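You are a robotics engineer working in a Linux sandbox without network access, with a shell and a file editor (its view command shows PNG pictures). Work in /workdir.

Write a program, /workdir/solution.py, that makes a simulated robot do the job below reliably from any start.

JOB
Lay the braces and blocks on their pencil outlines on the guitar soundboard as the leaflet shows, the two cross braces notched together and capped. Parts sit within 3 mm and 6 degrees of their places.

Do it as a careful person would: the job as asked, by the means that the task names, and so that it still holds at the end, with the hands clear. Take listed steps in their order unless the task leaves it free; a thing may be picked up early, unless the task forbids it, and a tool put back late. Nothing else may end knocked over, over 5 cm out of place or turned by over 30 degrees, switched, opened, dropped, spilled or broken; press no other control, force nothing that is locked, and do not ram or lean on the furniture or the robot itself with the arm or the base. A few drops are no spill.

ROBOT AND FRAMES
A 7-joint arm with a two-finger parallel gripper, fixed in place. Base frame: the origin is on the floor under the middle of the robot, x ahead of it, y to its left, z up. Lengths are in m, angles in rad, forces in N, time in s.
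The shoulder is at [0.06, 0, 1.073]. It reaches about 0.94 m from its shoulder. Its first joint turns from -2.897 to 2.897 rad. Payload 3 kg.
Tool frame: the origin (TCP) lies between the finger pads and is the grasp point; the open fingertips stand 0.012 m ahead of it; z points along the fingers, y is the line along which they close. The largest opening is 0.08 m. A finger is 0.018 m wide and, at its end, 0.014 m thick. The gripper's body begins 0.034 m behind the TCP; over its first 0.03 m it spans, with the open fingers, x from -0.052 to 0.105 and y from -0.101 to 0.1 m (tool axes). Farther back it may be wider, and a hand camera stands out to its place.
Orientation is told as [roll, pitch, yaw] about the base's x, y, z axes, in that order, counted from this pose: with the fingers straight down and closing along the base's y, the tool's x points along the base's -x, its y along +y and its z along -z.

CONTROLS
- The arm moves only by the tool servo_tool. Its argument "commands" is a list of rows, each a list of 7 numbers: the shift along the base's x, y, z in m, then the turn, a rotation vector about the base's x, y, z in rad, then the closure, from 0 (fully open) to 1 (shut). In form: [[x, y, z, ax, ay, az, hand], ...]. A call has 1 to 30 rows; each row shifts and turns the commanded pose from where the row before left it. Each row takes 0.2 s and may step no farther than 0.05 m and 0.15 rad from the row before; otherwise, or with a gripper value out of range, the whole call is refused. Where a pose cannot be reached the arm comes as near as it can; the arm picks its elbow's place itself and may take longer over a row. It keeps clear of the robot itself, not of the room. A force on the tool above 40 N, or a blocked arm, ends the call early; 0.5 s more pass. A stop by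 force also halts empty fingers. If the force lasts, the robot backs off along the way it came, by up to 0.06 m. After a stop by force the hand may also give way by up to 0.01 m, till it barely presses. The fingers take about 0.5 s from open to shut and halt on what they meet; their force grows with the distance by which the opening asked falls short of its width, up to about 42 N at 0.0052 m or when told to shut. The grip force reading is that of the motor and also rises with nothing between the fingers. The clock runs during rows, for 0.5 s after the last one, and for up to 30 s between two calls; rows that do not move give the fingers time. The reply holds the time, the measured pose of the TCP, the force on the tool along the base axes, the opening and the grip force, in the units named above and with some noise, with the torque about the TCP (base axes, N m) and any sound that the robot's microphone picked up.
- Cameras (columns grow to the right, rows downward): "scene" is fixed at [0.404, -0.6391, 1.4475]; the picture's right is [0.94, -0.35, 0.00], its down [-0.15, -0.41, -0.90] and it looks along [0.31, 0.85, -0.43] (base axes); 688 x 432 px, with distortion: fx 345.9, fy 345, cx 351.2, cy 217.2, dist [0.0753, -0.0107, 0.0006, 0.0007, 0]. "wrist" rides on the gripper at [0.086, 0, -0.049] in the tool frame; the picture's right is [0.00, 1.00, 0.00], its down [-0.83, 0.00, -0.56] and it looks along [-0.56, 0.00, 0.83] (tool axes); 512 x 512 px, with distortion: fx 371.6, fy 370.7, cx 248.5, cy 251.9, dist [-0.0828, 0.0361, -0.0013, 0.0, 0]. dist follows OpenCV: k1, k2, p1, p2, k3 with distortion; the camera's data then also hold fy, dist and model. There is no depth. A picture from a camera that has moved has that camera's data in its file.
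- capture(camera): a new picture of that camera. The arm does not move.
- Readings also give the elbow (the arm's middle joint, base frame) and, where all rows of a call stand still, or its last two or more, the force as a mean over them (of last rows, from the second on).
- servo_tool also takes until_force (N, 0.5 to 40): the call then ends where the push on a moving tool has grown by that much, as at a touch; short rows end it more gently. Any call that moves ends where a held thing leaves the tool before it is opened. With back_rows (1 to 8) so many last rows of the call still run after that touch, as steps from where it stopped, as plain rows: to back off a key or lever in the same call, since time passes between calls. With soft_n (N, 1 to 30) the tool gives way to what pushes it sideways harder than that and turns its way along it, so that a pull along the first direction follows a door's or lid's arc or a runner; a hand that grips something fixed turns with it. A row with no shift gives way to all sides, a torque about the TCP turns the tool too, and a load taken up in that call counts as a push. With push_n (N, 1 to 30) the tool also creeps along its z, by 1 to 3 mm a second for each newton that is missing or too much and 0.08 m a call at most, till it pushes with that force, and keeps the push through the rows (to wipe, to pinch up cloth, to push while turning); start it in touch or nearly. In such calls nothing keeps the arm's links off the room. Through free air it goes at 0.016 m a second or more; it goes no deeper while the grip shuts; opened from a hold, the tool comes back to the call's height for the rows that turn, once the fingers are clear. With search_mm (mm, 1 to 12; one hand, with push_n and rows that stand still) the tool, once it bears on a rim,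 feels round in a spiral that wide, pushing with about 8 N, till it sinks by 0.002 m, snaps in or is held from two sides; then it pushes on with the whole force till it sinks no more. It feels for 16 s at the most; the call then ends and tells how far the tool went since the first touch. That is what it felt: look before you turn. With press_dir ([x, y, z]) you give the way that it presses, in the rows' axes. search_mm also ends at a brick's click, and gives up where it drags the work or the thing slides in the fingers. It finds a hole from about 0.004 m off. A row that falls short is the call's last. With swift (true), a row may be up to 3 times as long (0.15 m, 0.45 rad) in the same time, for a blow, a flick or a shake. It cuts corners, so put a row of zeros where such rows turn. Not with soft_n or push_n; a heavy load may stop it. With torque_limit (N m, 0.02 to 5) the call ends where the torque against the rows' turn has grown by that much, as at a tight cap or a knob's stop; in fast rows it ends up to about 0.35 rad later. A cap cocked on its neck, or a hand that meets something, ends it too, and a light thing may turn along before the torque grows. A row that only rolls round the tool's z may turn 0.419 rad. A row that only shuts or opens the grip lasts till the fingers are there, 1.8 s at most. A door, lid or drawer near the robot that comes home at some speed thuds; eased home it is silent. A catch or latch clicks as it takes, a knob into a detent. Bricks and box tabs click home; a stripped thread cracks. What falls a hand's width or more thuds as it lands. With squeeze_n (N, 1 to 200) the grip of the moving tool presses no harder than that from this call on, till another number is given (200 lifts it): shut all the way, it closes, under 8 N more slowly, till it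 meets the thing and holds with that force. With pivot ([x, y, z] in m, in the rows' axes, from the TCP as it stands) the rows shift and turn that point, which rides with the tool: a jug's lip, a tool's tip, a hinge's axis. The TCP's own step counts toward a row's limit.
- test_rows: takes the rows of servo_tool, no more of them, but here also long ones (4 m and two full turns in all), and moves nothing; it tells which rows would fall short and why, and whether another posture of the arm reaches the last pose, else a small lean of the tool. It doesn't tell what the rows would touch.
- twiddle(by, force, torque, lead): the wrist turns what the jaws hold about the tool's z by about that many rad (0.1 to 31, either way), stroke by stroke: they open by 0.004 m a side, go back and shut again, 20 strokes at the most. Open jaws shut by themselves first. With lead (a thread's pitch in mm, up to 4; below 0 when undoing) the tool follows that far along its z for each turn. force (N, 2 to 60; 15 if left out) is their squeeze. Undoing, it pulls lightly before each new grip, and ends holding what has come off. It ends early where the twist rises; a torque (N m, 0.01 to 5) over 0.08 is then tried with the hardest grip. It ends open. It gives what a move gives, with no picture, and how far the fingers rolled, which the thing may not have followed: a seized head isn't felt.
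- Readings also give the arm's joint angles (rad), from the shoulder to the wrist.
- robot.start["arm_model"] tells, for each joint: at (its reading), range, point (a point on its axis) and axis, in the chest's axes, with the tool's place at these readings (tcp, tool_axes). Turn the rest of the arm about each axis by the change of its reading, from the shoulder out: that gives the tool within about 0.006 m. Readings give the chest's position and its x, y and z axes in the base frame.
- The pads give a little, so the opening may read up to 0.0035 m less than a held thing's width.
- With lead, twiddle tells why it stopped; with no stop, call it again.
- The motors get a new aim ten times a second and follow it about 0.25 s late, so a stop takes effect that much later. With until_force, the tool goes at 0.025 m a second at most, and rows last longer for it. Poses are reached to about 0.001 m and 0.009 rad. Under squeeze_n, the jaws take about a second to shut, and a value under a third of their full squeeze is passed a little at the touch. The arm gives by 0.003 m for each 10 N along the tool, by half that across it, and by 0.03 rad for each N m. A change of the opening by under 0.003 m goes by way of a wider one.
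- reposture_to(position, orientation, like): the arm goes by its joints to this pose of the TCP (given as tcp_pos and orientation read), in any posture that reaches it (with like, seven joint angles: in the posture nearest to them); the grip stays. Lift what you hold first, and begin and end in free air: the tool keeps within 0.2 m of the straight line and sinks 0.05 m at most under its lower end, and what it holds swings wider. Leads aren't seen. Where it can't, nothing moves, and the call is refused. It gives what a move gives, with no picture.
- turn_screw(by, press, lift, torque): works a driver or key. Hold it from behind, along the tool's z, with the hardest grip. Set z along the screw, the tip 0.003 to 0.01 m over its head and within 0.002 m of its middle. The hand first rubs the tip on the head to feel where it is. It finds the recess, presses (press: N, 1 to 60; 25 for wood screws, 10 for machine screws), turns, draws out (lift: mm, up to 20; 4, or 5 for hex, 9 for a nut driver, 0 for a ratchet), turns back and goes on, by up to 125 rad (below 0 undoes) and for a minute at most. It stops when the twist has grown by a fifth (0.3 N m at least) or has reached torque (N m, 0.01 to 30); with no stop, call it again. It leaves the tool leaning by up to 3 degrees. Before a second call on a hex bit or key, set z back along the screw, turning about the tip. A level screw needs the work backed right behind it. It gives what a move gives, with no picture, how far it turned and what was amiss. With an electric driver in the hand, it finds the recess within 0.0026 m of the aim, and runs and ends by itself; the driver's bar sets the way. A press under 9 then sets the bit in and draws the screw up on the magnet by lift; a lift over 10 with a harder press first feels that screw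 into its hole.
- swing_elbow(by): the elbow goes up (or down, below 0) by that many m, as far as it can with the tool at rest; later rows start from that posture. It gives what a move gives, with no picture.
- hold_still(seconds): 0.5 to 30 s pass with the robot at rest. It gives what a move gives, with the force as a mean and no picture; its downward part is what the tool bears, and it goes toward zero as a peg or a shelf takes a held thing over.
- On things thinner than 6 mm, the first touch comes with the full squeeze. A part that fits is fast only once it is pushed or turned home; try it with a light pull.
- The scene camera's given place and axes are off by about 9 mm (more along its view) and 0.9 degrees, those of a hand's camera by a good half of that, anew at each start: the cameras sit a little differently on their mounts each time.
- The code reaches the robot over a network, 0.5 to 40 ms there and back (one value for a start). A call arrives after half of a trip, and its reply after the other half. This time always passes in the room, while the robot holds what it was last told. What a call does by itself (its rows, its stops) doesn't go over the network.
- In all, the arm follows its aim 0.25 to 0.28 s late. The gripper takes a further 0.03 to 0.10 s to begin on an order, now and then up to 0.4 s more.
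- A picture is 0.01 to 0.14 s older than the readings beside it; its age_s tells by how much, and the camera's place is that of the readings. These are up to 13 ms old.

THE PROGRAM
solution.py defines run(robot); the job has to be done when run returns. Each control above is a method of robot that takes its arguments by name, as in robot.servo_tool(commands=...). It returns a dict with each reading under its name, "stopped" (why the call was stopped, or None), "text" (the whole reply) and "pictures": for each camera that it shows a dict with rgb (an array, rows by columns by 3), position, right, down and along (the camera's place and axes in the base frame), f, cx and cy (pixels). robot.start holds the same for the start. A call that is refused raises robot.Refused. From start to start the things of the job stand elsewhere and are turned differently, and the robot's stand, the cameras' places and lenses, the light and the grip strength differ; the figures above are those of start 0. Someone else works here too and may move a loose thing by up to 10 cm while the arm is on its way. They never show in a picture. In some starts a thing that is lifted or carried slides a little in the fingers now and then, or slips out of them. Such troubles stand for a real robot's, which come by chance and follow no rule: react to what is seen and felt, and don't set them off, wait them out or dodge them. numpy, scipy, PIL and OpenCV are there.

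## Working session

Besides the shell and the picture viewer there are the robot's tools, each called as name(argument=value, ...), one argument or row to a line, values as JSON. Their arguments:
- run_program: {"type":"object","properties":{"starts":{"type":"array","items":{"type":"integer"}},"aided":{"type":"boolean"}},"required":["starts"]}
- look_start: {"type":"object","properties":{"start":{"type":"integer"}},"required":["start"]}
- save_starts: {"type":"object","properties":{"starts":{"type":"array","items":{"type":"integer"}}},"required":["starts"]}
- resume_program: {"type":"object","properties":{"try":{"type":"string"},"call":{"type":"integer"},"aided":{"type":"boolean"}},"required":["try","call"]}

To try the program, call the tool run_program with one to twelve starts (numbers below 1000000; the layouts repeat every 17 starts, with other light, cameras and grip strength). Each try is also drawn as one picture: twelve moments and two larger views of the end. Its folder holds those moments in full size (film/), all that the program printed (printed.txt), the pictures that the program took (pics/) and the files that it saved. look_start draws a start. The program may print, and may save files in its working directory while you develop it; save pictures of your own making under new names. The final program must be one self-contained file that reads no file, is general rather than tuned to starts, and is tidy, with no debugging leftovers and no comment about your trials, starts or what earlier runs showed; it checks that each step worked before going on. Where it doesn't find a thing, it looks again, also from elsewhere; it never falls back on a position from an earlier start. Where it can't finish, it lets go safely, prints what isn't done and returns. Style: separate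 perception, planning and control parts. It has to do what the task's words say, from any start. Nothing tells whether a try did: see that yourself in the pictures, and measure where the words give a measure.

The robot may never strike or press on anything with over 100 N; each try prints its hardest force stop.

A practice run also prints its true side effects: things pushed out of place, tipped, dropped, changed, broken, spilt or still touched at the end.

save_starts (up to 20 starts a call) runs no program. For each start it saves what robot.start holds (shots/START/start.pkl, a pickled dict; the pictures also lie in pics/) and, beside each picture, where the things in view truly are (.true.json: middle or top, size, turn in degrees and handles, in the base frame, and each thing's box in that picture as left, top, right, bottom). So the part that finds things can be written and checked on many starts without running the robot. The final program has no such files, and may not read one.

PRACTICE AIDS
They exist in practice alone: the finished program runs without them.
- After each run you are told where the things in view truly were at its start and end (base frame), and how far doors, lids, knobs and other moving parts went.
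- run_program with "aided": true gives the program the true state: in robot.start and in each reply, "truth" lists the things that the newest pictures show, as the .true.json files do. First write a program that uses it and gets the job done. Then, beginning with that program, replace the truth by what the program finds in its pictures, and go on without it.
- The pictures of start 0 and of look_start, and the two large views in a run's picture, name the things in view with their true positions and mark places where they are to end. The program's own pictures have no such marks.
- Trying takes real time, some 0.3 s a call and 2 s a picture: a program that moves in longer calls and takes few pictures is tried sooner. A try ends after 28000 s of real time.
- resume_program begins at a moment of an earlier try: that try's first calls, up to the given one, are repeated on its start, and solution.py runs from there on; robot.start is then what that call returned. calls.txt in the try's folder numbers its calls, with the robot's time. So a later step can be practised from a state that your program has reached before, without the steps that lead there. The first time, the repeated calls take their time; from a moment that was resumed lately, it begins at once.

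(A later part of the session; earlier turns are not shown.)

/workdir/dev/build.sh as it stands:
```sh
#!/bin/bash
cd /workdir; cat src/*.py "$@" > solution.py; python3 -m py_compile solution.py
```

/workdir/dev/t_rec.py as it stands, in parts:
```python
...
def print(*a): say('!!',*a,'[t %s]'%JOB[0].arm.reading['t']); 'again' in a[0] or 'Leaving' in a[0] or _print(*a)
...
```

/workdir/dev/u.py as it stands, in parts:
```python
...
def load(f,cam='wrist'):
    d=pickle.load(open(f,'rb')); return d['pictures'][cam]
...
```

```bash
cd /workdir && python3 - <<'E'
import glob,json,numpy as np
for run in ('029_start2017','028_start2017'):
    C=[l.split() for l in open(f'runs/{run}/calls.txt')]
    caps=[int(c[0]) for c in C if c[3]=='capture']
    P=sorted(int(f.split('/')[-1].split('_')[0]) for f in glob.glob(f'runs/{run}/pics/*wrist.png'))[1:]
    print(run,len(caps),len(P))
    st=[int(l.split()[0]) for l in open(f'runs/{run}/replies.txt') if 'st None' not in l] if run[:3]=='029' else []
    for (a,pa),(b,pb) in zip(zip(caps,P),list(zip(caps,P))[1:]):
        ex=(pb-pa)-(b-a)
        if ex or b-a>14:
            pos=json.load(open(f'runs/{run}/pics/{pa:03d}_wrist.json')).get('position')
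            print(a,b,'calls',b-a,'extra',ex,'stops',sum(a<s<b for s in st) if st else '', 't',C[a-1][1],np.round(pos,2) if pos else '', '' if st else ' '.join('%.1f'%(float(C[i][1])-float(C[i-1][1])) for i in range(a,b)))
E
```

```text
029_start2017 176 176
9 12 calls 3 extra 1 stops 0 t 11.1 [0.31 0.49 0.98] 
15 18 calls 3 extra 1 stops 0 t 16.8 [0.38 0.29 0.94] 
18 23 calls 5 extra 1 stops 0 t 20.1 [0.53 0.3  0.97] 
23 27 calls 4 extra 1 stops 0 t 25.4 [0.55 0.49 1.02] 
27 32 calls 5 extra 1 stops 0 t 30.1 [0.44 0.39 1.  ] 
35 38 calls 3 extra 1 stops 0 t 39.9 [0.73 0.28 1.11] 
42 46 calls 4 extra 1 stops 0 t 45.2 [0.44 0.57 1.1 ] 
46 49 calls 3 extra 1 stops 0 t 49.8 [0.29 0.72 1.1 ] 
55 58 calls 3 extra 1 stops 0 t 57.7 [0.19 0.61 1.1 ] 
61 64 calls 3 extra 1 stops 0 t 62.6 [0.48 0.32 1.1 ] 
67 70 calls 3 extra 1 stops 0 t 68.8 [0.77 0.03 1.1 ] 
73 76 calls 3 extra 1 stops 0 t 73.2 [0.52 0.07 1.1 ] 
79 82 calls 3 extra 1 stops 0 t 79.5 [0.23 0.36 1.1 ] 
85 90 calls 5 extra 1 stops 0 t 85.6 [-0.06  0.65  1.1 ] 
90 94 calls 4 extra 1 stops 0 t 102.2 [0.32 0.62 0.9 ] 
94 98 calls 4 extra 1 stops 0 t 106.9 [0.19 0.59 0.9 ] 
98 102 calls 4 extra 1 stops 0 t 111.1 [0.15 0.71 0.9 ] 
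102 131 calls 29 extra 4 stops 2 t 116.2 [0.17 0.61 0.88] 
131 135 calls 4 extra 1 stops 0 t 151.3 [0.4  0.47 0.9 ] 
142 148 calls 6 extra 1 stops 0 t 162.6 [0.2  0.69 0.9 ] 
148 152 calls 4 extra 1 stops 0 t 173.4 [0.32 0.73 0.9 ] 
157 183 calls 26 extra 3 stops 2 t 183.8 [0.21 0.59 0.88] 
186 191 calls 5 extra 1 stops 0 t 219.2 [0.5  0.45 0.9 ] 
195 199 calls 4 extra 1 stops 0 t 232.3 [0.11 0.53 0.89] 
202 207 calls 5 extra 1 stops 0 t 239.8 [-0.02  0.67  0.9 ] 
207 230 calls 23 extra 2 stops 1 t 247.0 [0.08 0.52 0.87] 
238 243 calls 5 extra 1 stops 0 t 284.8 [0.32 0.47 0.91] 
255 278 calls 23 extra 2 stops 1 t 306.3 [0.07 0.52 0.88] 
278 282 calls 4 extra 1 stops 0 t 338.4 [0.44 0.59 0.9 ] 
297 301 calls 4 extra 1 stops 0 t 359.8 [0.   0.58 0.9 ] 
301 327 calls 26 extra 1 stops 2 t 364.1 [0.02 0.47 0.88] 
327 331 calls 4 extra 1 stops 0 t 399.1 [0.36 0.52 0.9 ] 
343 350 calls 7 extra 1 stops 0 t 417.1 [0.01 0.68 0.98] 
355 382 calls 27 extra 1 stops 2 t 434.9 [0.22 0.8  0.88] 
382 388 calls 6 extra 1 stops 0 t 471.5 [0.39 0.55 0.99] 
396 404 calls 8 extra 1 stops 0 t 492.1 [0.01 0.73 0.98] 
412 463 calls 51 extra 2 stops 7 t 514.4 [0.21 0.72 0.88] 
471 475 calls 4 extra 1 stops 0 t 580.3 [0.27 0.34 0.99] 
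487 514 calls 27 extra 1 stops 3 t 599.9 [0.11 0.5  0.88] 
525 529 calls 4 extra 1 stops 0 t 648.2 [ 0.76 -0.05  0.9 ] 
538 567 calls 29 extra 1 stops 4 t 663.8 [0.73 0.1  0.88] 
579 600 calls 21 extra 1 stops 2 t 718.7 [0.27 0.43 0.89] 
608 613 calls 5 extra 1 stops 0 t 751.9 [0.24 0.54 0.92] 
625 649 calls 24 extra 1 stops 3 t 773.8 [0.64 0.15 0.88] 
674 696 calls 22 extra 1 stops 1 t 837.7 [0.67 0.12 0.88] 
707 715 calls 8 extra 1 stops 0 t 879.2 [0.62 0.33 0.9 ] 
723 743 calls 20 extra 0 stops 1 t 901.8 [0.65 0.23 0.87] 
743 747 calls 4 extra 1 stops 0 t 929.4 [0.44 0.41 0.91] 
773 798 calls 25 extra 1 stops 2 t 973.2 [0.59 0.17 0.88] 
819 823 calls 4 extra 1 stops 0 t 1031.4 [0.51 0.22 0.9 ] 
823 843 calls 20 extra 0 stops 1 t 1036.1 [0.54 0.12 0.88] 
859 863 calls 4 extra 1 stops 0 t 1086.2 [0.5  0.04 0.9 ] 
867 888 calls 21 extra 0 stops 1 t 1095.0 [0.48 0.06 0.88] 
904 908 calls 4 extra 1 stops 0 t 1144.6 [ 0.62 -0.1   0.94] 
912 938 calls 26 extra 0 stops 2 t 1153.5 [ 0.64 -0.05  0.89] 
951 955 calls 4 extra 1 stops 0 t 1207.8 [0.79 0.28 0.94] 
965 981 calls 16 extra 0 stops 1 t 1226.2 [0.72 0.31 0.92] 
996 1001 calls 5 extra 1 stops 0 t 1269.2 [0.52 0.13 1.01] 
1045 1073 calls 28 extra 1 stops 1 t 1330.1 [0.72 0.01 0.92] 
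1084 1111 calls 27 extra 1 stops 1 t 1384.3 [0.03 0.62 0.91] 
028_start2017 157 157
5 9 calls 4 extra 1 stops  t 5.2 [0.37 0.37 1.13] 2.9 1.9 0.8 0.0
12 15 calls 3 extra 1 stops  t 13.6 [0.4  0.4  0.98] 2.2 0.7 0.0
18 23 calls 5 extra 1 stops  t 19.7 [0.53 0.3  0.97] 1.8 1.7 1.1 0.7 0.0
23 27 calls 4 extra 1 stops  t 25.0 [0.55 0.49 1.02] 1.9 1.9 0.8 0.0
27 32 calls 5 extra 1 stops  t 29.6 [0.44 0.39 1.  ] 1.5 2.2 2.5 1.5 0.0
35 39 calls 4 extra 1 stops  t 39.6 [0.73 0.28 1.11] 2.4 1.5 0.7 0.0
39 43 calls 4 extra 1 stops  t 44.2 [0.58 0.43 1.1 ] 1.6 0.7 0.7 0.0
47 51 calls 4 extra 1 stops  t 50.4 [0.3  0.72 1.1 ] 2.7 0.7 0.7 0.0
54 57 calls 3 extra 1 stops  t 56.8 [0.05 0.75 1.1 ] 1.6 0.7 0.0
60 63 calls 3 extra 1 stops  t 61.6 [0.34 0.47 1.1 ] 2.3 1.5 0.0
66 70 calls 4 extra 1 stops  t 67.8 [0.62 0.17 1.11] 1.5 0.7 0.8 0.0
73 76 calls 3 extra 1 stops  t 73.1 [ 0.66 -0.08  1.1 ] 1.6 0.7 0.0
79 82 calls 3 extra 1 stops  t 77.7 [0.37 0.21 1.1 ] 1.8 0.7 0.0
86 90 calls 4 extra 1 stops  t 83.2 [0.08 0.5  1.1 ] 1.6 0.7 0.8 0.0
90 95 calls 5 extra 1 stops  t 86.3 [-0.06  0.65  1.1 ] 11.2 2.3 1.5 0.7 0.0
95 99 calls 4 extra 1 stops  t 102.0 [0.32 0.62 0.9 ] 2.0 2.1 0.7 0.0
99 103 calls 4 extra 1 stops  t 106.8 [0.19 0.59 0.9 ] 1.8 1.7 0.7 0.0
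107 127 calls 20 extra 4 stops  t 116.0 [0.17 0.61 0.88] 2.8 0.7 1.5 1.7 0.8 1.7 1.7 3.0 0.7 0.7 0.7 0.7 1.7 1.2 1.5 0.8 2.1 2.1 0.7 0.0
127 131 calls 4 extra 1 stops  t 142.8 [0.4  0.47 0.9 ] 2.0 1.9 0.7 0.0
138 145 calls 7 extra 2 stops  t 154.3 [0.19 0.69 0.9 ] 2.6 2.7 2.5 1.3 2.4 0.7 0.1
149 154 calls 5 extra 1 stops  t 170.8 [0.36 0.6  0.9 ] 2.4 2.3 1.1 0.7 0.0
154 172 calls 18 extra 2 stops  t 177.3 [0.21 0.59 0.88] 2.8 0.7 1.5 1.9 0.7 1.8 0.7 2.9 0.8 2.9 0.7 2.1 0.9 1.5 0.8 2.5 0.7 0.0
172 175 calls 3 extra 1 stops  t 203.2 [0.38 0.41 0.9 ] 2.0 0.7 0.0
180 184 calls 4 extra 1 stops  t 214.3 [0.54 0.33 0.9 ] 1.9 1.8 0.7 0.0
191 196 calls 5 extra 1 stops  t 226.3 [-0.02  0.67  0.89] 3.1 2.3 1.4 0.7 0.1
196 215 calls 19 extra 2 stops  t 233.9 [0.08 0.52 0.88] 2.5 0.7 0.7 2.0 1.9 0.7 1.7 0.8 1.9 2.0 3.1 0.8 2.5 1.2 1.5 0.7 1.2 0.7 0.0
219 223 calls 4 extra 1 stops  t 265.1 [0.36 0.34 0.91] 1.8 1.7 0.8 0.0
232 236 calls 4 extra 1 stops  t 281.4 [0.09 0.5  0.9 ] 1.8 1.7 0.7 0.0
240 262 calls 22 extra 2 stops  t 290.8 [0.07 0.52 0.88] 2.5 0.7 0.7 1.7 2.0 0.7 1.7 0.8 1.9 1.9 3.2 0.7 2.2 1.1 1.5 0.8 2.1 2.1 1.3 0.7 0.8 0.0
270 274 calls 4 extra 1 stops  t 330.7 [0.35 0.42 0.9 ] 2.1 1.7 0.7 0.0
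285 309 calls 24 extra 2 stops  t 347.5 [0.02 0.47 0.88] 2.6 0.7 0.7 1.7 1.9 0.7 1.8 0.8 1.9 1.9 3.1 0.7 0.8 0.7 0.7 0.7 2.1 1.2 1.5 0.8 2.1 2.1 0.7 0.0
320 324 calls 4 extra 1 stops  t 391.6 [0.23 0.64 0.98] 2.0 2.0 0.7 0.0
332 337 calls 5 extra 1 stops  t 408.4 [0.05 0.89 0.98] 3.2 1.9 0.9 0.7 0.1
337 361 calls 24 extra 1 stops  t 415.2 [0.22 0.8  0.88] 2.2 0.8 0.7 2.9 0.7 1.9 0.8 1.7 0.8 2.4 2.3 2.4 0.8 3.2 0.7 0.7 0.7 2.6 1.1 1.5 0.8 2.1 0.8 0.0
367 371 calls 4 extra 1 stops  t 459.9 [0.59 0.46 0.99] 1.8 1.7 0.7 0.0
387 391 calls 4 extra 1 stops  t 486.9 [0.28 0.58 0.98] 3.7 0.9 0.7 0.0
391 428 calls 37 extra 1 stops  t 492.2 [0.21 0.72 0.88] 2.5 0.8 2.1 1.9 0.7 1.7 0.9 2.5 2.5 0.7 0.7 0.7 4.2 0.7 0.8 0.7 0.7 2.8 0.7 0.7 0.7 0.7 0.8 1.4 0.7 0.7 0.7 0.8 0.7 1.4 1.2 1.5 0.8 2.1 2.1 0.7 0.0
432 436 calls 4 extra 1 stops  t 542.9 [0.46 0.23 0.99] 1.8 1.8 0.7 0.0
452 472 calls 20 extra 1 stops  t 566.8 [0.11 0.5  0.88] 2.7 0.7 0.7 0.7 1.6 2.2 0.7 1.7 2.7 3.0 0.7 2.2 0.7 1.7 1.2 1.5 2.2 2.2 0.7 0.0
479 483 calls 4 extra 1 stops  t 604.5 [0.39 0.49 0.92] 2.5 2.4 0.7 0.0
495 518 calls 23 extra 1 stops  t 624.5 [0.73 0.09 0.88] 2.4 0.7 0.7 0.7 2.5 1.9 0.7 1.8 1.0 2.7 2.7 0.7 3.0 0.7 0.7 2.4 1.1 1.5 0.8 2.1 2.1 0.7 0.1
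526 531 calls 5 extra 1 stops  t 667.1 [0.24 0.54 0.92] 2.8 2.3 2.3 0.7 0.0
543 566 calls 23 extra 1 stops  t 689.1 [0.64 0.15 0.88] 2.4 0.7 2.1 1.9 0.8 1.7 1.0 2.1 0.7 2.9 0.8 0.7 0.7 0.7 0.7 2.2 1.1 1.5 0.9 2.1 2.1 0.7 0.0
587 591 calls 4 extra 1 stops  t 746.4 [0.64 0.22 0.91] 3.4 1.0 0.7 0.0
591 613 calls 22 extra 0 stops  t 751.5 [0.67 0.12 0.88] 2.3 0.7 0.8 2.1 1.9 0.7 1.8 0.7 2.3 0.7 3.0 0.7 0.7 0.7 2.0 1.2 1.5 0.8 2.1 2.1 0.8 0.0
617 621 calls 4 extra 1 stops  t 785.8 [0.44 0.21 0.92] 1.8 1.8 0.7 0.0
638 660 calls 22 extra 1 stops  t 812.7 [0.65 0.23 0.88] 2.5 0.8 1.9 1.7 0.7 1.7 1.0 2.3 0.7 3.0 0.7 0.7 0.7 2.2 1.2 1.5 0.8 2.1 2.1 1.3 0.7 0.0
684 715 calls 31 extra 1 stops  t 871.2 [0.59 0.17 0.87] 2.6 0.7 0.7 0.7 2.0 2.2 0.7 1.7 0.8 2.5 0.7 2.9 0.7 0.8 0.7 0.7 0.7 2.4 0.7 0.7 0.7 0.8 0.7 1.6 1.2 1.5 0.7 2.2 2.1 0.7 0.0
726 729 calls 3 extra 1 stops  t 921.1 [0.51 0.22 0.9 ] 2.2 0.7 0.0
740 760 calls 20 extra 0 stops  t 939.8 [0.54 0.12 0.87] 2.6 0.7 0.7 0.7 1.9 1.9 0.7 1.8 0.7 2.5 0.8 2.9 0.7 2.2 1.2 1.5 0.7 2.2 0.7 0.0
760 766 calls 6 extra 1 stops  t 966.9 [0.36 0.44 0.91] 2.4 2.3 2.4 2.3 0.7 0.0
785 807 calls 22 extra 1 stops  t 997.9 [0.48 0.06 0.88] 2.6 0.7 1.9 1.9 0.8 1.7 0.7 2.4 0.7 2.9 0.7 0.7 2.1 0.7 1.4 1.1 1.5 0.8 2.1 2.2 0.7 0.0
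831 853 calls 22 extra 1 stops  t 1058.4 [ 0.64 -0.05  0.89] 1.9 0.7 0.7 3.5 2.0 0.7 1.7 1.1 2.9 2.9 0.7 2.9 0.7 0.8 2.1 1.6 1.6 0.8 2.1 2.1 0.7 0.1
880 900 calls 20 extra 1 stops  t 1127.9 [0.72 0.3  0.92] 2.1 0.8 0.7 0.7 2.9 1.9 0.8 1.7 3.0 3.1 3.7 0.7 0.7 2.1 1.1 1.5 0.8 1.9 0.7 0.0
912 930 calls 18 extra 1 stops  t 1173.7 [ 0.6  -0.02  0.91] 2.0 0.7 3.5 0.7 2.1 0.7 1.8 2.3 3.0 0.7 2.0 1.1 1.5 0.9 2.1 2.1 0.7 0.0
```

```bash
cd /workdir && cat > solution.py <<'E'
def run(robot):
    print(robot.start['stopped']); print(robot.start['text'][:900])
    raise SystemError('test build')
E
```

```text
(no output)
```

resume_program(
  try="028_start2017",
  call=847,
)

```text
start 2017: the program crashed; ended at 1085 s after 0 calls; force stops 1, the hardest at 40 N; side effects: none; picture: runs/030_start2017/film.png
truly, at the start (base frame, m): rosewood bridge plate middle [0.277, 0.643, 0.762], turned -48.0 degrees; wide flat brace middle [0.235, 0.667, 0.762], turned 42.0 degrees; soundhole strip middle [0.137, 0.578, 0.763], turned 42.0 degrees; soundhole strip middle [0.086, 0.531, 0.763], turned 42.0 degrees; short soundhole block middle [0.044, 0.596, 0.756], turned 27.0 degrees; lower cross brace middle [0.142, 0.764, 0.758], turned -163.0 degrees; upper cross brace middle [0.15, 0.657, 0.759], turned 42.0 degrees; rosewood lap cap middle [0.177, 0.552, 0.762], turned 42.0 degrees; thick upper bar middle [0.794, 0.048, 0.755], turned 144.0 degrees; long tone bar middle [0.733, 0.175, 0.758], turned 45.0 degrees; long tone bar middle [0.704, 0.204, 0.758], turned 45.0 degrees; neck block middle [0.716, -0.017, 0.768], turned 114.0 degrees; tail block middle [0.685, 0.338, 0.768], turned 135.0 degrees; finger brace middle [0.711, 0.288, 0.757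], turned 45.0 degrees; finger brace middle [0.655, 0.232, 0.757], turned 45.0 degrees; finger brace middle [0.598, 0.175, 0.757], turned 45.0 degrees
truly, at the end (base frame, m): rosewood bridge plate middle [0.461, 0.367, 0.766], turned -45.0 degrees; wide flat brace middle [0.319, 0.508, 0.766], turned 45.0 degrees; soundhole strip middle [0.395, 0.506, 0.767], turned 135.0 degrees; soundhole strip middle [0.321, 0.432, 0.767], turned 135.0 degrees; lower cross brace middle [0.45, 0.406, 0.771], turned 2.0 degrees; upper cross brace middle [0.421, 0.377, 0.771], turned -93.0 degrees; thick upper bar middle [0.335, 0.492, 0.772], turned -135.0 degrees; long tone bar middle [0.515, 0.289, 0.77], turned 30.0 degrees; long tone bar middle [0.511, 0.332, 0.77], turned 33.0 degrees; neck block middle [0.299, 0.528, 0.792], turned 135.0 degrees; tail block middle [0.685, 0.337, 0.768], turned 135.0 degrees; finger brace middle [0.525, 0.441, 0.769], turned 93.0 degrees; cross brace board middle [0.168, 0.636, 0.75], turned -48.0 degrees; guitar soundboard middle [0.428, 0.4, 0.753], turned -45.0 degrees; red mini plug middle [0.362, 0.803, 0.745], turned 135.0 degrees; red mini plug middle [0.337, 0.829, 0.745], turned 135.0 degrees
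None
t: 1085.3
tcp_pos: [0.298, 0.5259, 0.8092]
orientation: [0.004, 0.0, 0.784]
wrist_force: [0.1, -0.3, 0.3]
mean force: [0.09, 0.23, 0.0]
moment: [0.01, 0.01, 0.02]
width: 0.0397
grip_force: 0.1
joint angles: [1.136, 0.511, 0.009, 2.11, -0.003, 0.518, 0.365]
elbow: [0.1544, 0.2055, 1.3093]
joints allow a turn about the tool's z of: [2.269, -4.712]
chest position: [0.0001, 0.0003, 1.0732]
chest axes: [[1.0, 0.0, 0.0], [0.0, 1.0, 0.0], [0.0, 0.0, 1.0]]
stops so far: 1, the hardest at 40 N
Traceback (most recent call last):
  File "solution.py", line 3, in run
    raise SystemError('test build')
SystemError: test build
```

```bash
cd /workdir && cp solution.py dev/peek.py && dev/build.sh && cmp solution.py dev/final_027.py && echo restored
```

```text
restored
```

```bash
cd /workdir && ls runs/030_start2017 runs/030_start2017/pics | head -20; tail -2 runs/030_start2017/calls.txt; cat runs/028_start2017/pics/000_wrist.json | head -c 700; echo; grep "as was asked" runs/029_start2017/replies.txt | awk -F'|' '{print $1,$3}' | cut -c1-140 | head -40; cp dev/peek.py solution.py
```

```text
runs/030_start2017:
calls.txt
film
film.png
printed.txt
solution.py
846 1083.7 s servo_tool
847 1085.3 s servo_tool
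{"position": [0.4101, 0.0704, 1.0901], "right": [0.0004, 1.0, 0.0002], "down": [0.8266, -0.0004, 0.5628], "along": [0.5628, -0.0001, -0.8266], "f": 371.6, "cx": 248.5, "cy": 251.9, "fy": 370.7, "dist": [-0.0828, 0.0361, -0.0013, 0.0, 0], "model": "radial", "age_s": 0.025}
119 servo_tool {'until_force': 2.5} rows 12 t 138.0   F [-0.2, -0.2, 1.1] p [0.3192, 0.5097, 0.7767] w 0.0151 
122 servo_tool {'until_force': 2.5} rows 9 t 140.9   F [-0.8, 0.6, -1.1] p [0.3192, 0.5082, 0.7766] w 0.0151 
171 servo_tool {'until_force': 2.5} rows 12 t 204.8   F [-0.3, -0.7, 1.0] p [0.461, 0.368, 0.7764] w 0.031 
177 servo_tool {'until_force': 2.5} rows 9 t 209.8   F [1.0, 0.3, -0.1] p [0.4603, 0.3671, 0.7766] w 0.031 
224 servo_tool {'until_force': 2.5} rows 12 t 270.5   F [0.1, 0.1, 0.0] p [0.4042, 0.4224, 0.777] w 0.0232 
269 servo_tool {'until_force': 2.5} rows 12 t 327.8   F [-0.7, -0.2, 0.3] p [0.3965, 0.505, 0.7773] w 0.0088 
318 servo_tool {'until_force': 2.5} rows 12 t 388.3   F [0.3, -0.2, 0.6] p [0.3215, 0.431, 0.7773] w 0.0088 
320 servo_tool {'until_force': 2.5} rows 9 t 390.6   F [0.4, -1.3, -0.3] p [0.3217, 0.432, 0.7776] w 0.0088 
370 servo_tool {'until_force': 2.5} rows 12 t 460.0   F [-0.5, -0.1, -0.7] p [0.4507, 0.4051, 0.7831] w 0.0063 
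376 servo_tool {'until_force': 2.5} rows 10 t 465.3   F [-0.1, 0.2, -0.1] p [0.4507, 0.4067, 0.7829] w 0.0063 
426 servo_tool {'until_force': 3} rows 26 t 536.4   F [-1.1, 0.2, 0.7] p [0.4227, 0.3778, 0.7919] w 0.0065 
431 servo_tool {'until_force': 3} rows 14 t 540.7   F [-0.1, 0.3, 1.4] p [0.4199, 0.3779, 0.7917] w 0.0065 
436 servo_tool {'until_force': 3} rows 14 t 546.1   F [0.0, 0.4, -0.4] p [0.4219, 0.3777, 0.7845] w 0.0065 
442 servo_tool {'until_force': 2.5} rows 7 t 551.2   F [0.1, -0.3, -0.1] p [0.4192, 0.3774, 0.7843] w 0.0065 
448 servo_tool {'until_force': 2.5} rows 6 t 556.1   F [-0.4, -0.4, 0.3] p [0.4209, 0.3774, 0.7844] w 0.0065 
450 servo_tool {'until_force': 2.5} rows 6 t 558.1   F [-0.4, 0.0, -0.3] p [0.4209, 0.3755, 0.7843] w 0.0065 
456 servo_tool {'until_force': 2.5} rows 6 t 562.9   F [-0.2, 0.3, -0.5] p [0.4212, 0.3772, 0.7843] w 0.0065 
500 servo_tool {'until_force': 2.5} rows 11 t 619.6   F [0.1, 0.2, 0.1] p [0.4228, 0.4052, 0.7922] w 0.0062 
504 servo_tool {'until_force': 2.5} rows 9 t 623.2   F [0.0, 0.7, 0.2] p [0.4207, 0.405, 0.7921] w 0.0062 
507 servo_tool {'until_force': 2.5} rows 9 t 626.4   F [0.1, 0.0, -0.3] p [0.4219, 0.4052, 0.792] w 0.0062 
552 servo_tool {'until_force': 2.5} rows 12 t 687.7   F [0.5, -0.2, 0.1] p [0.3353, 0.4911, 0.7848] w 0.0095 
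554 servo_tool {'until_force': 2.5} rows 9 t 690.1   F [-0.1, -0.7, 0.2] p [0.3343, 0.4924, 0.7846] w 0.0095 
556 servo_tool {'until_force': 2.5} rows 9 t 692.3   F [-0.8, -0.8, 0.2] p [0.3362, 0.493, 0.7846] w 0.0095 
558 servo_tool {'until_force': 2.5} rows 9 t 694.8   F [0.4, 0.5, 1.1] p [0.3346, 0.4909, 0.7848] w 0.0095 
587 servo_tool {'until_force': 2.5} rows 5 t 729.6   F [0.4, -0.3, 0.5] p [0.3355, 0.4918, 0.783] w 0.0094 
593 servo_tool {'until_force': 2.5} rows 5 t 734.5   F [-0.5, -0.3, 0.0] p [0.3355, 0.4926, 0.7829] w 0.0094 
638 servo_tool {'until_force': 2.5} rows 11 t 793.7   F [0.3, 0.5, 0.5] p [0.5111, 0.3321, 0.7785] w 0.0052 
640 servo_tool {'until_force': 2.5} rows 9 t 796.0   F [-0.2, -0.7, -0.1] p [0.5132, 0.3324, 0.7782] w 0.0052 
642 servo_tool {'until_force': 2.5} rows 9 t 798.5   F [0.0, -0.6, 0.1] p [0.512, 0.332, 0.7781] w 0.0052 
689 servo_tool {'until_force': 2.5} rows 11 t 859.1   F [-0.2, -0.1, 0.9] p [0.5145, 0.2882, 0.7781] w 0.0051 
737 servo_tool {'until_force': 2.5} rows 11 t 922.7   F [-0.9, -0.8, 1.5] p [0.5252, 0.4413, 0.7785] w 0.0053 
790 servo_tool {'until_force': 2.5} rows 11 t 996.3   F [-1.2, 0.4, 0.5] p [0.4807, 0.4397, 0.778] w 0.0057 
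792 servo_tool {'until_force': 2.5} rows 9 t 998.5   F [-0.6, 0.0, -0.5] p [0.4833, 0.4382, 0.778] w 0.0057 
836 servo_tool {'until_force': 2.5} rows 11 t 1056.1   F [0.1, 0.1, 0.0] p [0.3887, 0.3447, 0.7777] w 0.0054 
881 servo_tool {'until_force': 2.5} rows 11 t 1115.5   F [0.0, 0.3, 0.1] p [0.3867, 0.3023, 0.7794] w 0.0052 
929 servo_tool {'until_force': 2.5} rows 12 t 1180.2   F [0.3, 0.1, -1.0] p [0.2985, 0.5291, 0.8082] w 0.0278 
931 servo_tool {'until_force': 2.5} rows 10 t 1182.8   F [0.9, 0.4, 0.3] p [0.2994, 0.5286, 0.8079] w 0.0278 
1067 servo_tool {'until_force': 2.5} rows 11 t 1364.1   F [-0.7, 0.1, 0.3] p [0.1018, 0.6648, 0.8025] w 0.0554 
1104 servo_tool {'until_force': 2.5} rows 12 t 1415.1   F [-0.6, 0.4, 0.3] p [0.5602, 0.2669, 0.8089] w 0.0157 ls: cannot access 'runs/030_start2017/pics': No such file or directory
```

resume_program(
  try="028_start2017",
  call=409,
)

```text
start 2017: the program crashed; ended at 520 s after 0 calls; force stops 1, the hardest at 40 N; side effects: br over is still touched; picture: runs/031_start2017/film.png
truly, at the start (base frame, m): rosewood bridge plate middle [0.277, 0.643, 0.762], turned -48.0 degrees; wide flat brace middle [0.235, 0.667, 0.762], turned 42.0 degrees; soundhole strip middle [0.137, 0.578, 0.763], turned 42.0 degrees; soundhole strip middle [0.086, 0.531, 0.763], turned 42.0 degrees; short soundhole block middle [0.044, 0.596, 0.756], turned 27.0 degrees; lower cross brace middle [0.142, 0.764, 0.758], turned -163.0 degrees; upper cross brace middle [0.15, 0.657, 0.759], turned 42.0 degrees; rosewood lap cap middle [0.177, 0.552, 0.762], turned 42.0 degrees; thick upper bar middle [0.794, 0.048, 0.755], turned 144.0 degrees; long tone bar middle [0.733, 0.175, 0.758], turned 45.0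 degrees; long tone bar middle [0.704, 0.204, 0.758], turned 45.0 degrees; neck block middle [0.716, -0.017, 0.768], turned 114.0 degrees; tail block middle [0.685, 0.338, 0.768], turned 135.0 degrees; finger brace middle [0.711, 0.288, 0.757], turned 45.0 degrees; finger brace middle [0.655, 0.232, 0.757], turned 45.0 degrees; finger brace middle [0.598, 0.175, 0.757], turned 45.0 degrees
truly, at the end (base frame, m): rosewood bridge plate middle [0.461, 0.367, 0.766], turned -45.0 degrees; wide flat brace middle [0.319, 0.508, 0.766], turned 45.0 degrees; soundhole strip middle [0.395, 0.506, 0.767], turned 135.0 degrees; soundhole strip middle [0.321, 0.432, 0.767], turned 135.0 degrees; short soundhole block middle [0.405, 0.422, 0.768], turned 45.0 degrees; lower cross brace middle [0.451, 0.406, 0.771], turned 3.0 degrees; upper cross brace middle [0.422, 0.376, 0.771], turned -93.0 degrees; rosewood lap cap middle [0.177, 0.552, 0.762], turned 42.0 degrees; thick upper bar middle [0.794, 0.048, 0.755], turned 144.0 degrees; long tone bar middle [0.733, 0.175, 0.758], turned 45.0 degrees; long tone bar middle [0.704, 0.204, 0.758], turned 45.0 degrees; tail block middle [0.685, 0.337, 0.768], turned 135.0 degrees; guitar soundboard middle [0.428, 0.4, 0.753], turned -45.0 degrees; tone bar board middle [0.673, 0.157, 0.746], turned -45.0 degrees; bracing leaflet middle [0.655, 0.63, 0.873], turned -46.0 degrees; cross brace board middle [0.168, 0.636, 0.75], turned -48.0 degrees
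stopped in row 11: the force on the tool changed by as much as was asked; the commanded pose now lies on the row's line, as far along as the tool got
t: 519.8
tcp_pos: [0.4221, 0.3754, 0.7826]
orientation: [0.0, -0.001, 1.52]
wrist_force: [0.1, -0.3, 0.3]
moment: [0.0, 0.04, -0.01]
width: 0.0067
grip_force: 19.6
joint angles: [0.89, 0.473, -0.073, 2.297, 0.096, 0.374, -0.785]
elbow: [0.2024, 0.1636, 1.3158]
joints allow a turn about the tool's z of: [3.491, -3.665]
chest position: [0.0001, 0.0003, 1.0732]
chest axes: [[1.0, 0.0, 0.0], [0.0, 1.0, 0.0], [0.0, 0.0, 1.0]]
stops so far: 1, the hardest at 40 N
stopped in row 11: the force on the tool changed by as much as was asked; the commanded pose now lies on the row's line, as far along as the tool got
Traceback (most recent call last):
  File "solution.py", line 3, in run
    raise SystemError('test build')
SystemError: test build
```

```bash
cd /workdir && dev/build.sh && cmp solution.py dev/final_027.py && echo restored
```

```text
restored
```

```bash
cd /workdir && cp dev/peek.py solution.py
```

```text
(no output)
```

resume_program(
  try="028_start2017",
  call=341,
)

```text
start 2017: the program crashed; ended at 422 s after 0 calls; force stops 1, the hardest at 40 N; side effects: none; picture: runs/032_start2017/film.png
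truly, at the start (base frame, m): rosewood bridge plate middle [0.277, 0.643, 0.762], turned -48.0 degrees; wide flat brace middle [0.235, 0.667, 0.762], turned 42.0 degrees; soundhole strip middle [0.137, 0.578, 0.763], turned 42.0 degrees; soundhole strip middle [0.086, 0.531, 0.763], turned 42.0 degrees; short soundhole block middle [0.044, 0.596, 0.756], turned 27.0 degrees; lower cross brace middle [0.142, 0.764, 0.758], turned -163.0 degrees; upper cross brace middle [0.15, 0.657, 0.759], turned 42.0 degrees; rosewood lap cap middle [0.177, 0.552, 0.762], turned 42.0 degrees; thick upper bar middle [0.794, 0.048, 0.755], turned 144.0 degrees; long tone bar middle [0.733, 0.175, 0.758], turned 45.0 degrees; long tone bar middle [0.704, 0.204, 0.758], turned 45.0 degrees; neck block middle [0.716, -0.017, 0.768], turned 114.0 degrees; tail block middle [0.685, 0.338, 0.768], turned 135.0 degrees; finger brace middle [0.711, 0.288, 0.757], turned 45.0 degrees; finger brace middle [0.655, 0.232, 0.757], turned 45.0 degrees; finger brace middle [0.598, 0.175, 0.757], turned 45.0 degrees
truly, at the end (base frame, m): rosewood bridge plate middle [0.461, 0.366, 0.766], turned -45.0 degrees; wide flat brace middle [0.319, 0.508, 0.766], turned 45.0 degrees; soundhole strip middle [0.395, 0.506, 0.767], turned 135.0 degrees; short soundhole block middle [0.405, 0.422, 0.768], turned 45.0 degrees; lower cross brace middle [0.141, 0.764, 0.758], turned -163.0 degrees; upper cross brace middle [0.15, 0.657, 0.759], turned 42.0 degrees; thick upper bar middle [0.794, 0.048, 0.755], turned 144.0 degrees; long tone bar middle [0.733, 0.175, 0.758], turned 45.0 degrees; long tone bar middle [0.704, 0.204, 0.758], turned 45.0 degrees; neck block middle [0.716, -0.017, 0.768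], turned 114.0 degrees; tail block middle [0.685, 0.338, 0.768], turned 135.0 degrees; finger brace middle [0.711, 0.288, 0.757], turned 45.0 degrees; finger brace middle [0.655, 0.232, 0.757], turned 45.0 degrees; finger brace middle [0.598, 0.175, 0.757], turned 45.0 degrees; finger brace middle [0.542, 0.119, 0.757], turned 45.0 degrees; cross brace board middle [0.168, 0.636, 0.75], turned -48.0 degrees
None
t: 421.8
tcp_pos: [0.141, 0.7641, 0.7696]
orientation: [0.124, 0.065, -2.836]
wrist_force: [0.1, -0.4, 0.3]
moment: [0.02, 0.04, 0.0]
width: 0.0191
grip_force: 0.1
joint angles: [1.281, 1.276, 0.436, 0.845, -0.569, 1.206, -1.759]
elbow: [0.1204, 0.3186, 1.0918]
joints allow a turn about the tool's z of: [4.014, -1.92]
chest position: [0.0001, 0.0003, 1.0732]
chest axes: [[1.0, 0.0, 0.0], [0.0, 1.0, 0.0], [0.0, 0.0, 1.0]]
stops so far: 1, the hardest at 40 N
Traceback (most recent call last):
  File "solution.py", line 3, in run
    raise SystemError('test build')
SystemError: test build
```

```bash
cd /workdir && dev/build.sh && cmp solution.py dev/final_027.py && echo restored
```

```text
restored
```

```bash
cd /workdir && cp dev/peek.py solution.py
```

```text
(no output)
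```

resume_program(
  try="028_start2017",
  call=166,
)

```text
start 2017: the program crashed; ended at 197 s after 0 calls; force stops 1, the hardest at 40 N; side effects: br plate is still touched; picture: runs/033_start2017/film.png
truly, at the start (base frame, m): rosewood bridge plate middle [0.277, 0.643, 0.762], turned -48.0 degrees; wide flat brace middle [0.235, 0.667, 0.762], turned 42.0 degrees; soundhole strip middle [0.137, 0.578, 0.763], turned 42.0 degrees; soundhole strip middle [0.086, 0.531, 0.763], turned 42.0 degrees; short soundhole block middle [0.044, 0.596, 0.756], turned 27.0 degrees; lower cross brace middle [0.142, 0.764, 0.758], turned -163.0 degrees; upper cross brace middle [0.15, 0.657, 0.759], turned 42.0 degrees; rosewood lap cap middle [0.177, 0.552, 0.762], turned 42.0 degrees; thick upper bar middle [0.794, 0.048, 0.755], turned 144.0 degrees; long tone bar middle [0.733, 0.175, 0.758], turned 45.0 degrees; long tone bar middle [0.704, 0.204, 0.758], turned 45.0 degrees; neck block middle [0.716, -0.017, 0.768], turned 114.0 degrees; tail block middle [0.685, 0.338, 0.768], turned 135.0 degrees; finger brace middle [0.711, 0.288, 0.757], turned 45.0 degrees; finger brace middle [0.655, 0.232, 0.757], turned 45.0 degrees; finger brace middle [0.598, 0.175, 0.757], turned 45.0 degrees
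truly, at the end (base frame, m): rosewood bridge plate middle [0.461, 0.366, 0.766], turned -45.0 degrees; wide flat brace middle [0.319, 0.508, 0.766], turned 45.0 degrees; soundhole strip middle [0.137, 0.578, 0.763], turned 42.0 degrees; soundhole strip middle [0.086, 0.531, 0.763], turned 42.0 degrees; short soundhole block middle [0.044, 0.596, 0.756], turned 27.0 degrees; lower cross brace middle [0.141, 0.764, 0.758], turned -163.0 degrees; upper cross brace middle [0.15, 0.657, 0.759], turned 42.0 degrees; rosewood lap cap middle [0.177, 0.552, 0.762], turned 42.0 degrees; thick upper bar middle [0.794, 0.048, 0.755], turned 144.0 degrees; long tone bar middle [0.733, 0.175, 0.758], turned 45.0 degrees; guitar soundboard middle [0.428, 0.4, 0.753], turned -45.0 degrees; tone bar board middle [0.673, 0.157, 0.746], turned -45.0 degrees; bracing leaflet middle [0.655, 0.63, 0.873], turned -46.0 degrees; cross brace board middle [0.168, 0.636, 0.75], turned -48.0 degrees; blue harness lead middle [0.897, 0.374, 0.742]; red mini plug middle [0.362, 0.803, 0.745], turned 135.0 degrees
stopped in row 8: the force on the tool changed by as much as was asked; the commanded pose now lies on the row's line, as far along as the tool got
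t: 196.8
tcp_pos: [0.4614, 0.3664, 0.7764]
orientation: [0.005, 0.0, 0.787]
wrist_force: [0.0, -0.2, 0.8]
moment: [0.0, 0.04, 0.0]
width: 0.0312
grip_force: 18.5
joint angles: [0.869, 0.531, -0.113, 2.213, 0.161, 0.407, -0.164]
elbow: [0.2174, 0.1686, 1.3028]
joints allow a turn about the tool's z of: [2.793, -4.363]
chest position: [0.0001, 0.0003, 1.0732]
chest axes: [[1.0, 0.0, 0.0], [0.0, 1.0, 0.0], [0.0, 0.0, 1.0]]
stops so far: 1, the hardest at 40 N
stopped in row 8: the force on the tool changed by as much as was asked; the commanded pose now lies on the row's line, as far along as the tool got
Traceback (most recent call last):
  File "solution.py", line 3, in run
    raise SystemError('test build')
SystemError: test build
```

```bash
cd /workdir && dev/build.sh && cmp solution.py dev/final_027.py && echo restored; sed -n 1,40p runs/028_start2017/calls.txt | tr '\n' ';'; grep -n swing runs/028_start2017/calls.txt
```

```text
restored
1 1.1 s servo_tool;2 3.2 s servo_tool;3 4.5 s servo_tool;4 5.2 s servo_tool;5 5.2 s capture;6 8.1 s servo_tool;7 10.0 s servo_tool;8 10.8 s servo_tool;9 10.8 s capture;10 12.9 s servo_tool;11 13.6 s servo_tool;12 13.6 s capture;13 15.8 s servo_tool;14 16.5 s servo_tool;15 16.5 s capture;16 19.0 s servo_tool;17 19.7 s servo_tool;18 19.7 s capture;19 21.5 s servo_tool;20 23.2 s servo_tool;21 24.3 s swing_elbow;22 25.0 s servo_tool;23 25.0 s capture;24 26.9 s servo_tool;25 28.8 s servo_tool;26 29.6 s servo_tool;27 29.6 s capture;28 31.1 s servo_tool;29 33.3 s servo_tool;30 35.8 s servo_tool;31 37.3 s servo_tool;32 37.3 s capture;33 38.9 s servo_tool;34 39.6 s servo_tool;35 39.6 s capture;36 42.0 s servo_tool;37 43.5 s servo_tool;38 44.2 s servo_tool;39 44.2 s capture;40 45.8 s servo_tool;21:21 24.3 s swing_elbow
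142:142 163.4 s swing_elbow
259:259 320.4 s swing_elbow
381:381 481.9 s swing_elbow
658:658 842.3 s swing_elbow
```

```bash
cd /workdir && cp dev/peek.py solution.py; sed -n 26,34p runs/029_start2017/replies.txt | cut -c1-200; sed -n 58,66p runs/029_start2017/replies.txt | cut -c1-200
```

```text
26 servo_tool {} rows 1 t 30.1 | st None | F [-0.2, -0.3, -0.2] p [0.4164, 0.43, 0.9163] w 0.0802 | run>run>work>find_board>measure_board>picture>send
27 capture {'camera': 'wrist'} rows 0 t None | st None | F None p None w None | run>run>run>work>find_board>measure_board>picture
28 servo_tool {} rows 2 t 31.6 | st None | F [-0.5, 0.4, 0.6] p [0.4164, 0.43, 0.9164] w 0.0802 | run>run>run>work>survey>open_to>send
29 servo_tool {} rows 6 t 34.2 | st None | F [-0.1, -0.1, 0.4] p [0.6431, 0.3005, 0.9644] w 0.0802 | survey>look>move_to>travel>go>follow>send
30 servo_tool {} rows 6 t 36.1 | st None | F [1.4, -0.1, -0.4] p [0.8632, 0.1715, 1.0127] w 0.0802 | survey>look>move_to>travel>go>follow>send
31 servo_tool {} rows 1 t 37.5 | st None | F [0.4, 0.4, -0.1] p [0.864, 0.1713, 1.0126] w 0.0802 | run>work>survey>look>picture>picture>send
32 capture {'camera': 'wrist'} rows 0 t None | st None | F None p None w None | run>run>work>survey>look>picture>picture
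33 servo_tool {} rows 5 t 39.2 | st None | F [0.3, -0.7, -0.9] p [0.7185, 0.3179, 1.0162] w 0.0802 | survey>look>move_to>travel>go>follow>send
34 servo_tool {} rows 1 t 39.9 | st None | F [0.4, -0.4, 0.5] p [0.7187, 0.3182, 1.0161] w 0.0802 | run>work>survey>look>picture>picture>send
58 capture {'camera': 'wrist'} rows 0 t None | st None | F None p None w None | run>run>work>survey>look>picture>picture
59 servo_tool {} rows 5 t 61.9 | st None | F [-0.4, -0.2, 0.4] p [0.4442, 0.3123, 1.0099] w 0.0802 | survey>look>move_to>travel>go>follow>send
60 servo_tool {} rows 1 t 62.6 | st None | F [-0.4, 0.1, 0.2] p [0.4439, 0.3127, 1.01] w 0.0802 | run>work>survey>look>picture>picture>send
61 capture {'camera': 'wrist'} rows 0 t None | st None | F None p None w None | run>run>work>survey>look>picture>picture
62 servo_tool {} rows 5 t 65.0 | st None | F [0.2, -0.1, 0.6] p [0.5921, 0.1833, 1.0086] w 0.0802 | survey>look>move_to>travel>go>follow>send
63 servo_tool {} rows 1 t 66.5 | st None | F [0.4, 0.1, 0.3] p [0.5927, 0.182, 1.0086] w 0.0802 | run>work>survey>look>picture>picture>send
64 capture {'camera': 'wrist'} rows 0 t None | st None | F None p None w None | run>run>work>survey>look>picture>picture
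65 servo_tool {} rows 5 t 68.1 | st None | F [-0.1, -0.6, -1.0] p [0.7386, 0.0335, 1.0101] w 0.0802 | survey>look>move_to>travel>go>follow>send
66 servo_tool {} rows 1 t 68.8 | st None | F [0.0, -0.3, 0.2] p [0.7378, 0.0335, 1.0097] w 0.0802 | run>work>survey>look>picture>picture>send
```

resume_program(
  try="028_start2017",
  call=111,
)

```text
start 2017: the program crashed; ended at 123 s after 0 calls; force stops 0; side effects: br flat is still touched; picture: runs/034_start2017/film.png
truly, at the start (base frame, m): rosewood bridge plate middle [0.277, 0.643, 0.762], turned -48.0 degrees; wide flat brace middle [0.235, 0.667, 0.762], turned 42.0 degrees; soundhole strip middle [0.137, 0.578, 0.763], turned 42.0 degrees; soundhole strip middle [0.086, 0.531, 0.763], turned 42.0 degrees; short soundhole block middle [0.044, 0.596, 0.756], turned 27.0 degrees; lower cross brace middle [0.142, 0.764, 0.758], turned -163.0 degrees; upper cross brace middle [0.15, 0.657, 0.759], turned 42.0 degrees; rosewood lap cap middle [0.177, 0.552, 0.762], turned 42.0 degrees; thick upper bar middle [0.794, 0.048, 0.755], turned 144.0 degrees; long tone bar middle [0.733, 0.175, 0.758], turned 45.0 degrees; long tone bar middle [0.704, 0.204, 0.758], turned 45.0 degrees; neck block middle [0.716, -0.017, 0.768], turned 114.0 degrees; tail block middle [0.685, 0.338, 0.768], turned 135.0 degrees; finger brace middle [0.711, 0.288, 0.757], turned 45.0 degrees; finger brace middle [0.655, 0.232, 0.757], turned 45.0 degrees; finger brace middle [0.598, 0.175, 0.757], turned 45.0 degrees
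truly, at the end (base frame, m): rosewood bridge plate middle [0.277, 0.643, 0.762], turned -48.0 degrees; wide flat brace middle [0.235, 0.667, 0.763], turned 42.0 degrees; soundhole strip middle [0.137, 0.578, 0.763], turned 42.0 degrees; soundhole strip middle [0.086, 0.531, 0.763], turned 42.0 degrees; short soundhole block middle [0.044, 0.596, 0.756], turned 27.0 degrees; lower cross brace middle [0.142, 0.764, 0.758], turned -163.0 degrees; upper cross brace middle [0.15, 0.657, 0.759], turned 42.0 degrees; thick upper bar middle [0.794, 0.048, 0.755], turned 144.0 degrees; long tone bar middle [0.733, 0.175, 0.758], turned 45.0 degrees; long tone bar middle [0.704, 0.204, 0.758], turned 45.0 degrees; neck block middle [0.716, -0.017, 0.768], turned 114.0 degrees; tail block middle [0.685, 0.338, 0.768], turned 135.0 degrees; finger brace middle [0.711, 0.288, 0.757], turned 45.0 degrees; cross brace board middle [0.168, 0.636, 0.75], turned -48.0 degrees; red mini plug middle [0.313, 0.853, 0.745], turned 135.0 degrees; red mini plug middle [0.287, 0.878, 0.745], turned 135.0 degrees
None
t: 122.7
tcp_pos: [0.2354, 0.6672, 0.7725]
orientation: [0.002, -0.003, 0.733]
wrist_force: [0.1, -0.3, 0.3]
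mean force: [0.09, 0.23, -0.01]
moment: [0.01, 0.01, 0.02]
width: 0.015
grip_force: 18.1
joint angles: [1.117, 0.866, 0.225, 1.592, -0.265, 0.712, 0.733]
elbow: [0.1714, 0.2705, 1.2183]
joints allow a turn about the tool's z of: [1.92, -4.712]
chest position: [0.0001, 0.0003, 1.0732]
chest axes: [[1.0, 0.0, 0.0], [0.0, 1.0, 0.0], [0.0, 0.0, 1.0]]
Traceback (most recent call last):
  File "solution.py", line 3, in run
    raise SystemError('test build')
SystemError: test build
```

```bash
cd /workdir && dev/build.sh && cmp solution.py dev/final_027.py && echo restored
```

```text
restored
```

```bash
cd /workdir && cp dev/peek.py solution.py
```

```text
(no output)
```

resume_program(
  try="028_start2017",
  call=120,
)

```text
start 2017: the program crashed; ended at 134 s after 0 calls; force stops 0; side effects: br flat is still touched; picture: runs/035_start2017/film.png
truly, at the start (base frame, m): rosewood bridge plate middle [0.277, 0.643, 0.762], turned -48.0 degrees; wide flat brace middle [0.235, 0.667, 0.762], turned 42.0 degrees; soundhole strip middle [0.137, 0.578, 0.763], turned 42.0 degrees; soundhole strip middle [0.086, 0.531, 0.763], turned 42.0 degrees; short soundhole block middle [0.044, 0.596, 0.756], turned 27.0 degrees; lower cross brace middle [0.142, 0.764, 0.758], turned -163.0 degrees; upper cross brace middle [0.15, 0.657, 0.759], turned 42.0 degrees; rosewood lap cap middle [0.177, 0.552, 0.762], turned 42.0 degrees; thick upper bar middle [0.794, 0.048, 0.755], turned 144.0 degrees; long tone bar middle [0.733, 0.175, 0.758], turned 45.0 degrees; long tone bar middle [0.704, 0.204, 0.758], turned 45.0 degrees; neck block middle [0.716, -0.017, 0.768], turned 114.0 degrees; tail block middle [0.685, 0.338, 0.768], turned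 135.0 degrees; finger brace middle [0.711, 0.288, 0.757], turned 45.0 degrees; finger brace middle [0.655, 0.232, 0.757], turned 45.0 degrees; finger brace middle [0.598, 0.175, 0.757], turned 45.0 degrees
truly, at the end (base frame, m): rosewood bridge plate middle [0.277, 0.643, 0.762], turned -48.0 degrees; wide flat brace middle [0.319, 0.508, 0.766], turned 45.0 degrees; soundhole strip middle [0.137, 0.578, 0.763], turned 42.0 degrees; soundhole strip middle [0.086, 0.531, 0.763], turned 42.0 degrees; short soundhole block middle [0.044, 0.596, 0.756], turned 27.0 degrees; lower cross brace middle [0.142, 0.764, 0.758], turned -163.0 degrees; upper cross brace middle [0.15, 0.657, 0.759], turned 42.0 degrees; rosewood lap cap middle [0.177, 0.552, 0.762], turned 42.0 degrees; long tone bar middle [0.733, 0.175, 0.758], turned 45.0 degrees; long tone bar middle [0.704, 0.204, 0.758], turned 45.0 degrees; tail block middle [0.685, 0.338, 0.768], turned 135.0 degrees; finger brace middle [0.711, 0.288, 0.757], turned 45.0 degrees; finger brace middle [0.655, 0.232, 0.757], turned 45.0 degrees; guitar soundboard middle [0.428, 0.4, 0.753], turned -45.0 degrees; cross brace board middle [0.168, 0.636, 0.75], turned -48.0 degrees; red mini plug middle [0.362, 0.803, 0.745], turned 135.0 degrees
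stopped in row 6: the force on the tool changed by as much as was asked; the commanded pose now lies on the row's line, as far along as the tool got
t: 134.4
tcp_pos: [0.3196, 0.5085, 0.7775]
orientation: [-0.001, -0.005, 0.784]
wrist_force: [0.0, -0.4, 0.5]
moment: [0.03, 0.03, 0.0]
width: 0.0152
grip_force: 18.5
joint angles: [0.86, 0.588, 0.218, 2.112, -0.278, 0.464, 0.508]
elbow: [0.2064, 0.1946, 1.2898]
joints allow a turn about the tool's z of: [2.443, -4.712]
chest position: [0.0001, 0.0003, 1.0732]
chest axes: [[1.0, 0.0, 0.0], [0.0, 1.0, 0.0], [0.0, 0.0, 1.0]]
stopped in row 6: the force on the tool changed by as much as was asked; the commanded pose now lies on the row's line, as far along as the tool got
Traceback (most recent call last):
  File "solution.py", line 3, in run
    raise SystemError('test build')
SystemError: test build
```

```bash
cd /workdir && dev/build.sh && cmp solution.py dev/final_027.py && echo restored; sed -n 136,168p runs/028_start2017/calls.txt | tr '\n' ';'
```

```text
restored
136 153.5 s servo_tool;137 154.3 s servo_tool;138 154.3 s capture;139 156.9 s servo_tool;140 159.6 s servo_tool;141 162.1 s servo_tool;142 163.4 s swing_elbow;143 165.8 s servo_tool;144 166.5 s servo_tool;145 166.6 s capture;146 168.4 s servo_tool;147 170.1 s servo_tool;148 170.8 s servo_tool;149 170.8 s capture;150 173.2 s servo_tool;151 175.5 s servo_tool;152 176.6 s servo_tool;153 177.3 s servo_tool;154 177.3 s capture;155 180.1 s servo_tool;156 180.8 s servo_tool;157 182.3 s servo_tool;158 184.2 s servo_tool;159 184.9 s servo_tool;160 186.7 s servo_tool;161 187.4 s servo_tool;162 190.3 s servo_tool;163 191.1 s servo_tool;164 194.0 s servo_tool;165 194.7 s servo_tool;166 196.8 s servo_tool;167 197.7 s servo_tool;168 199.2 s servo_tool;
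```

```bash
cd /workdir && cp dev/peek.py solution.py
```

```text
(no output)
```

resume_program(
  try="028_start2017",
  call=142,
)

```text
start 2017: the program crashed; ended at 163 s after 0 calls; force stops 0; side effects: none; picture: runs/036_start2017/film.png
truly, at the start (base frame, m): rosewood bridge plate middle [0.277, 0.643, 0.762], turned -48.0 degrees; wide flat brace middle [0.235, 0.667, 0.762], turned 42.0 degrees; soundhole strip middle [0.137, 0.578, 0.763], turned 42.0 degrees; soundhole strip middle [0.086, 0.531, 0.763], turned 42.0 degrees; short soundhole block middle [0.044, 0.596, 0.756], turned 27.0 degrees; lower cross brace middle [0.142, 0.764, 0.758], turned -163.0 degrees; upper cross brace middle [0.15, 0.657, 0.759], turned 42.0 degrees; rosewood lap cap middle [0.177, 0.552, 0.762], turned 42.0 degrees; thick upper bar middle [0.794, 0.048, 0.755], turned 144.0 degrees; long tone bar middle [0.733, 0.175, 0.758], turned 45.0 degrees; long tone bar middle [0.704, 0.204, 0.758], turned 45.0 degrees; neck block middle [0.716, -0.017, 0.768], turned 114.0 degrees; tail block middle [0.685, 0.338, 0.768], turned 135.0 degrees; finger brace middle [0.711, 0.288, 0.757], turned 45.0 degrees; finger brace middle [0.655, 0.232, 0.757], turned 45.0 degrees; finger brace middle [0.598, 0.175, 0.757], turned 45.0 degrees
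truly, at the end (base frame, m): rosewood bridge plate middle [0.277, 0.643, 0.762], turned -48.0 degrees; wide flat brace middle [0.319, 0.508, 0.766], turned 45.0 degrees; soundhole strip middle [0.137, 0.578, 0.763], turned 42.0 degrees; soundhole strip middle [0.086, 0.531, 0.763], turned 42.0 degrees; short soundhole block middle [0.044, 0.596, 0.756], turned 27.0 degrees; lower cross brace middle [0.142, 0.764, 0.758], turned -163.0 degrees; upper cross brace middle [0.15, 0.657, 0.759], turned 42.0 degrees; rosewood lap cap middle [0.177, 0.552, 0.762], turned 42.0 degrees; tail block middle [0.685, 0.338, 0.768], turned 135.0 degrees; cross brace board middle [0.168, 0.636, 0.75], turned -48.0 degrees; red mini plug middle [0.313, 0.853, 0.745], turned 135.0 degrees; red mini plug middle [0.287, 0.878, 0.745], turned 135.0 degrees; red mini plug middle [0.263, 0.902, 0.745], turned 135.0 degrees; red harness lead middle [0.402, 0.869, 0.742]; red mini plug middle [0.238, 0.928, 0.745], turned 135.0 degrees; red harness lead middle [0.353, 0.919, 0.742]
None
t: 162.8
tcp_pos: [0.2765, 0.6481, 0.8502]
orientation: [0.002, -0.014, 3.007]
wrist_force: [-0.1, -0.2, 0.4]
moment: [0.01, 0.02, 0.0]
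width: 0.0212
grip_force: 0.1
joint angles: [0.965, 0.714, 0.326, 1.653, -0.272, 0.826, -1.604]
elbow: [0.1914, 0.2326, 1.2598]
out of reach, approached as far as the arm can: row 1
chest position: [0.0001, 0.0003, 1.0732]
chest axes: [[1.0, 0.0, 0.0], [0.0, 1.0, 0.0], [0.0, 0.0, 1.0]]
Traceback (most recent call last):
  File "solution.py", line 3, in run
    raise SystemError('test build')
SystemError: test build
```

```bash
cd /workdir && dev/build.sh && cmp solution.py dev/final_027.py && echo restored
```

```text
restored
```

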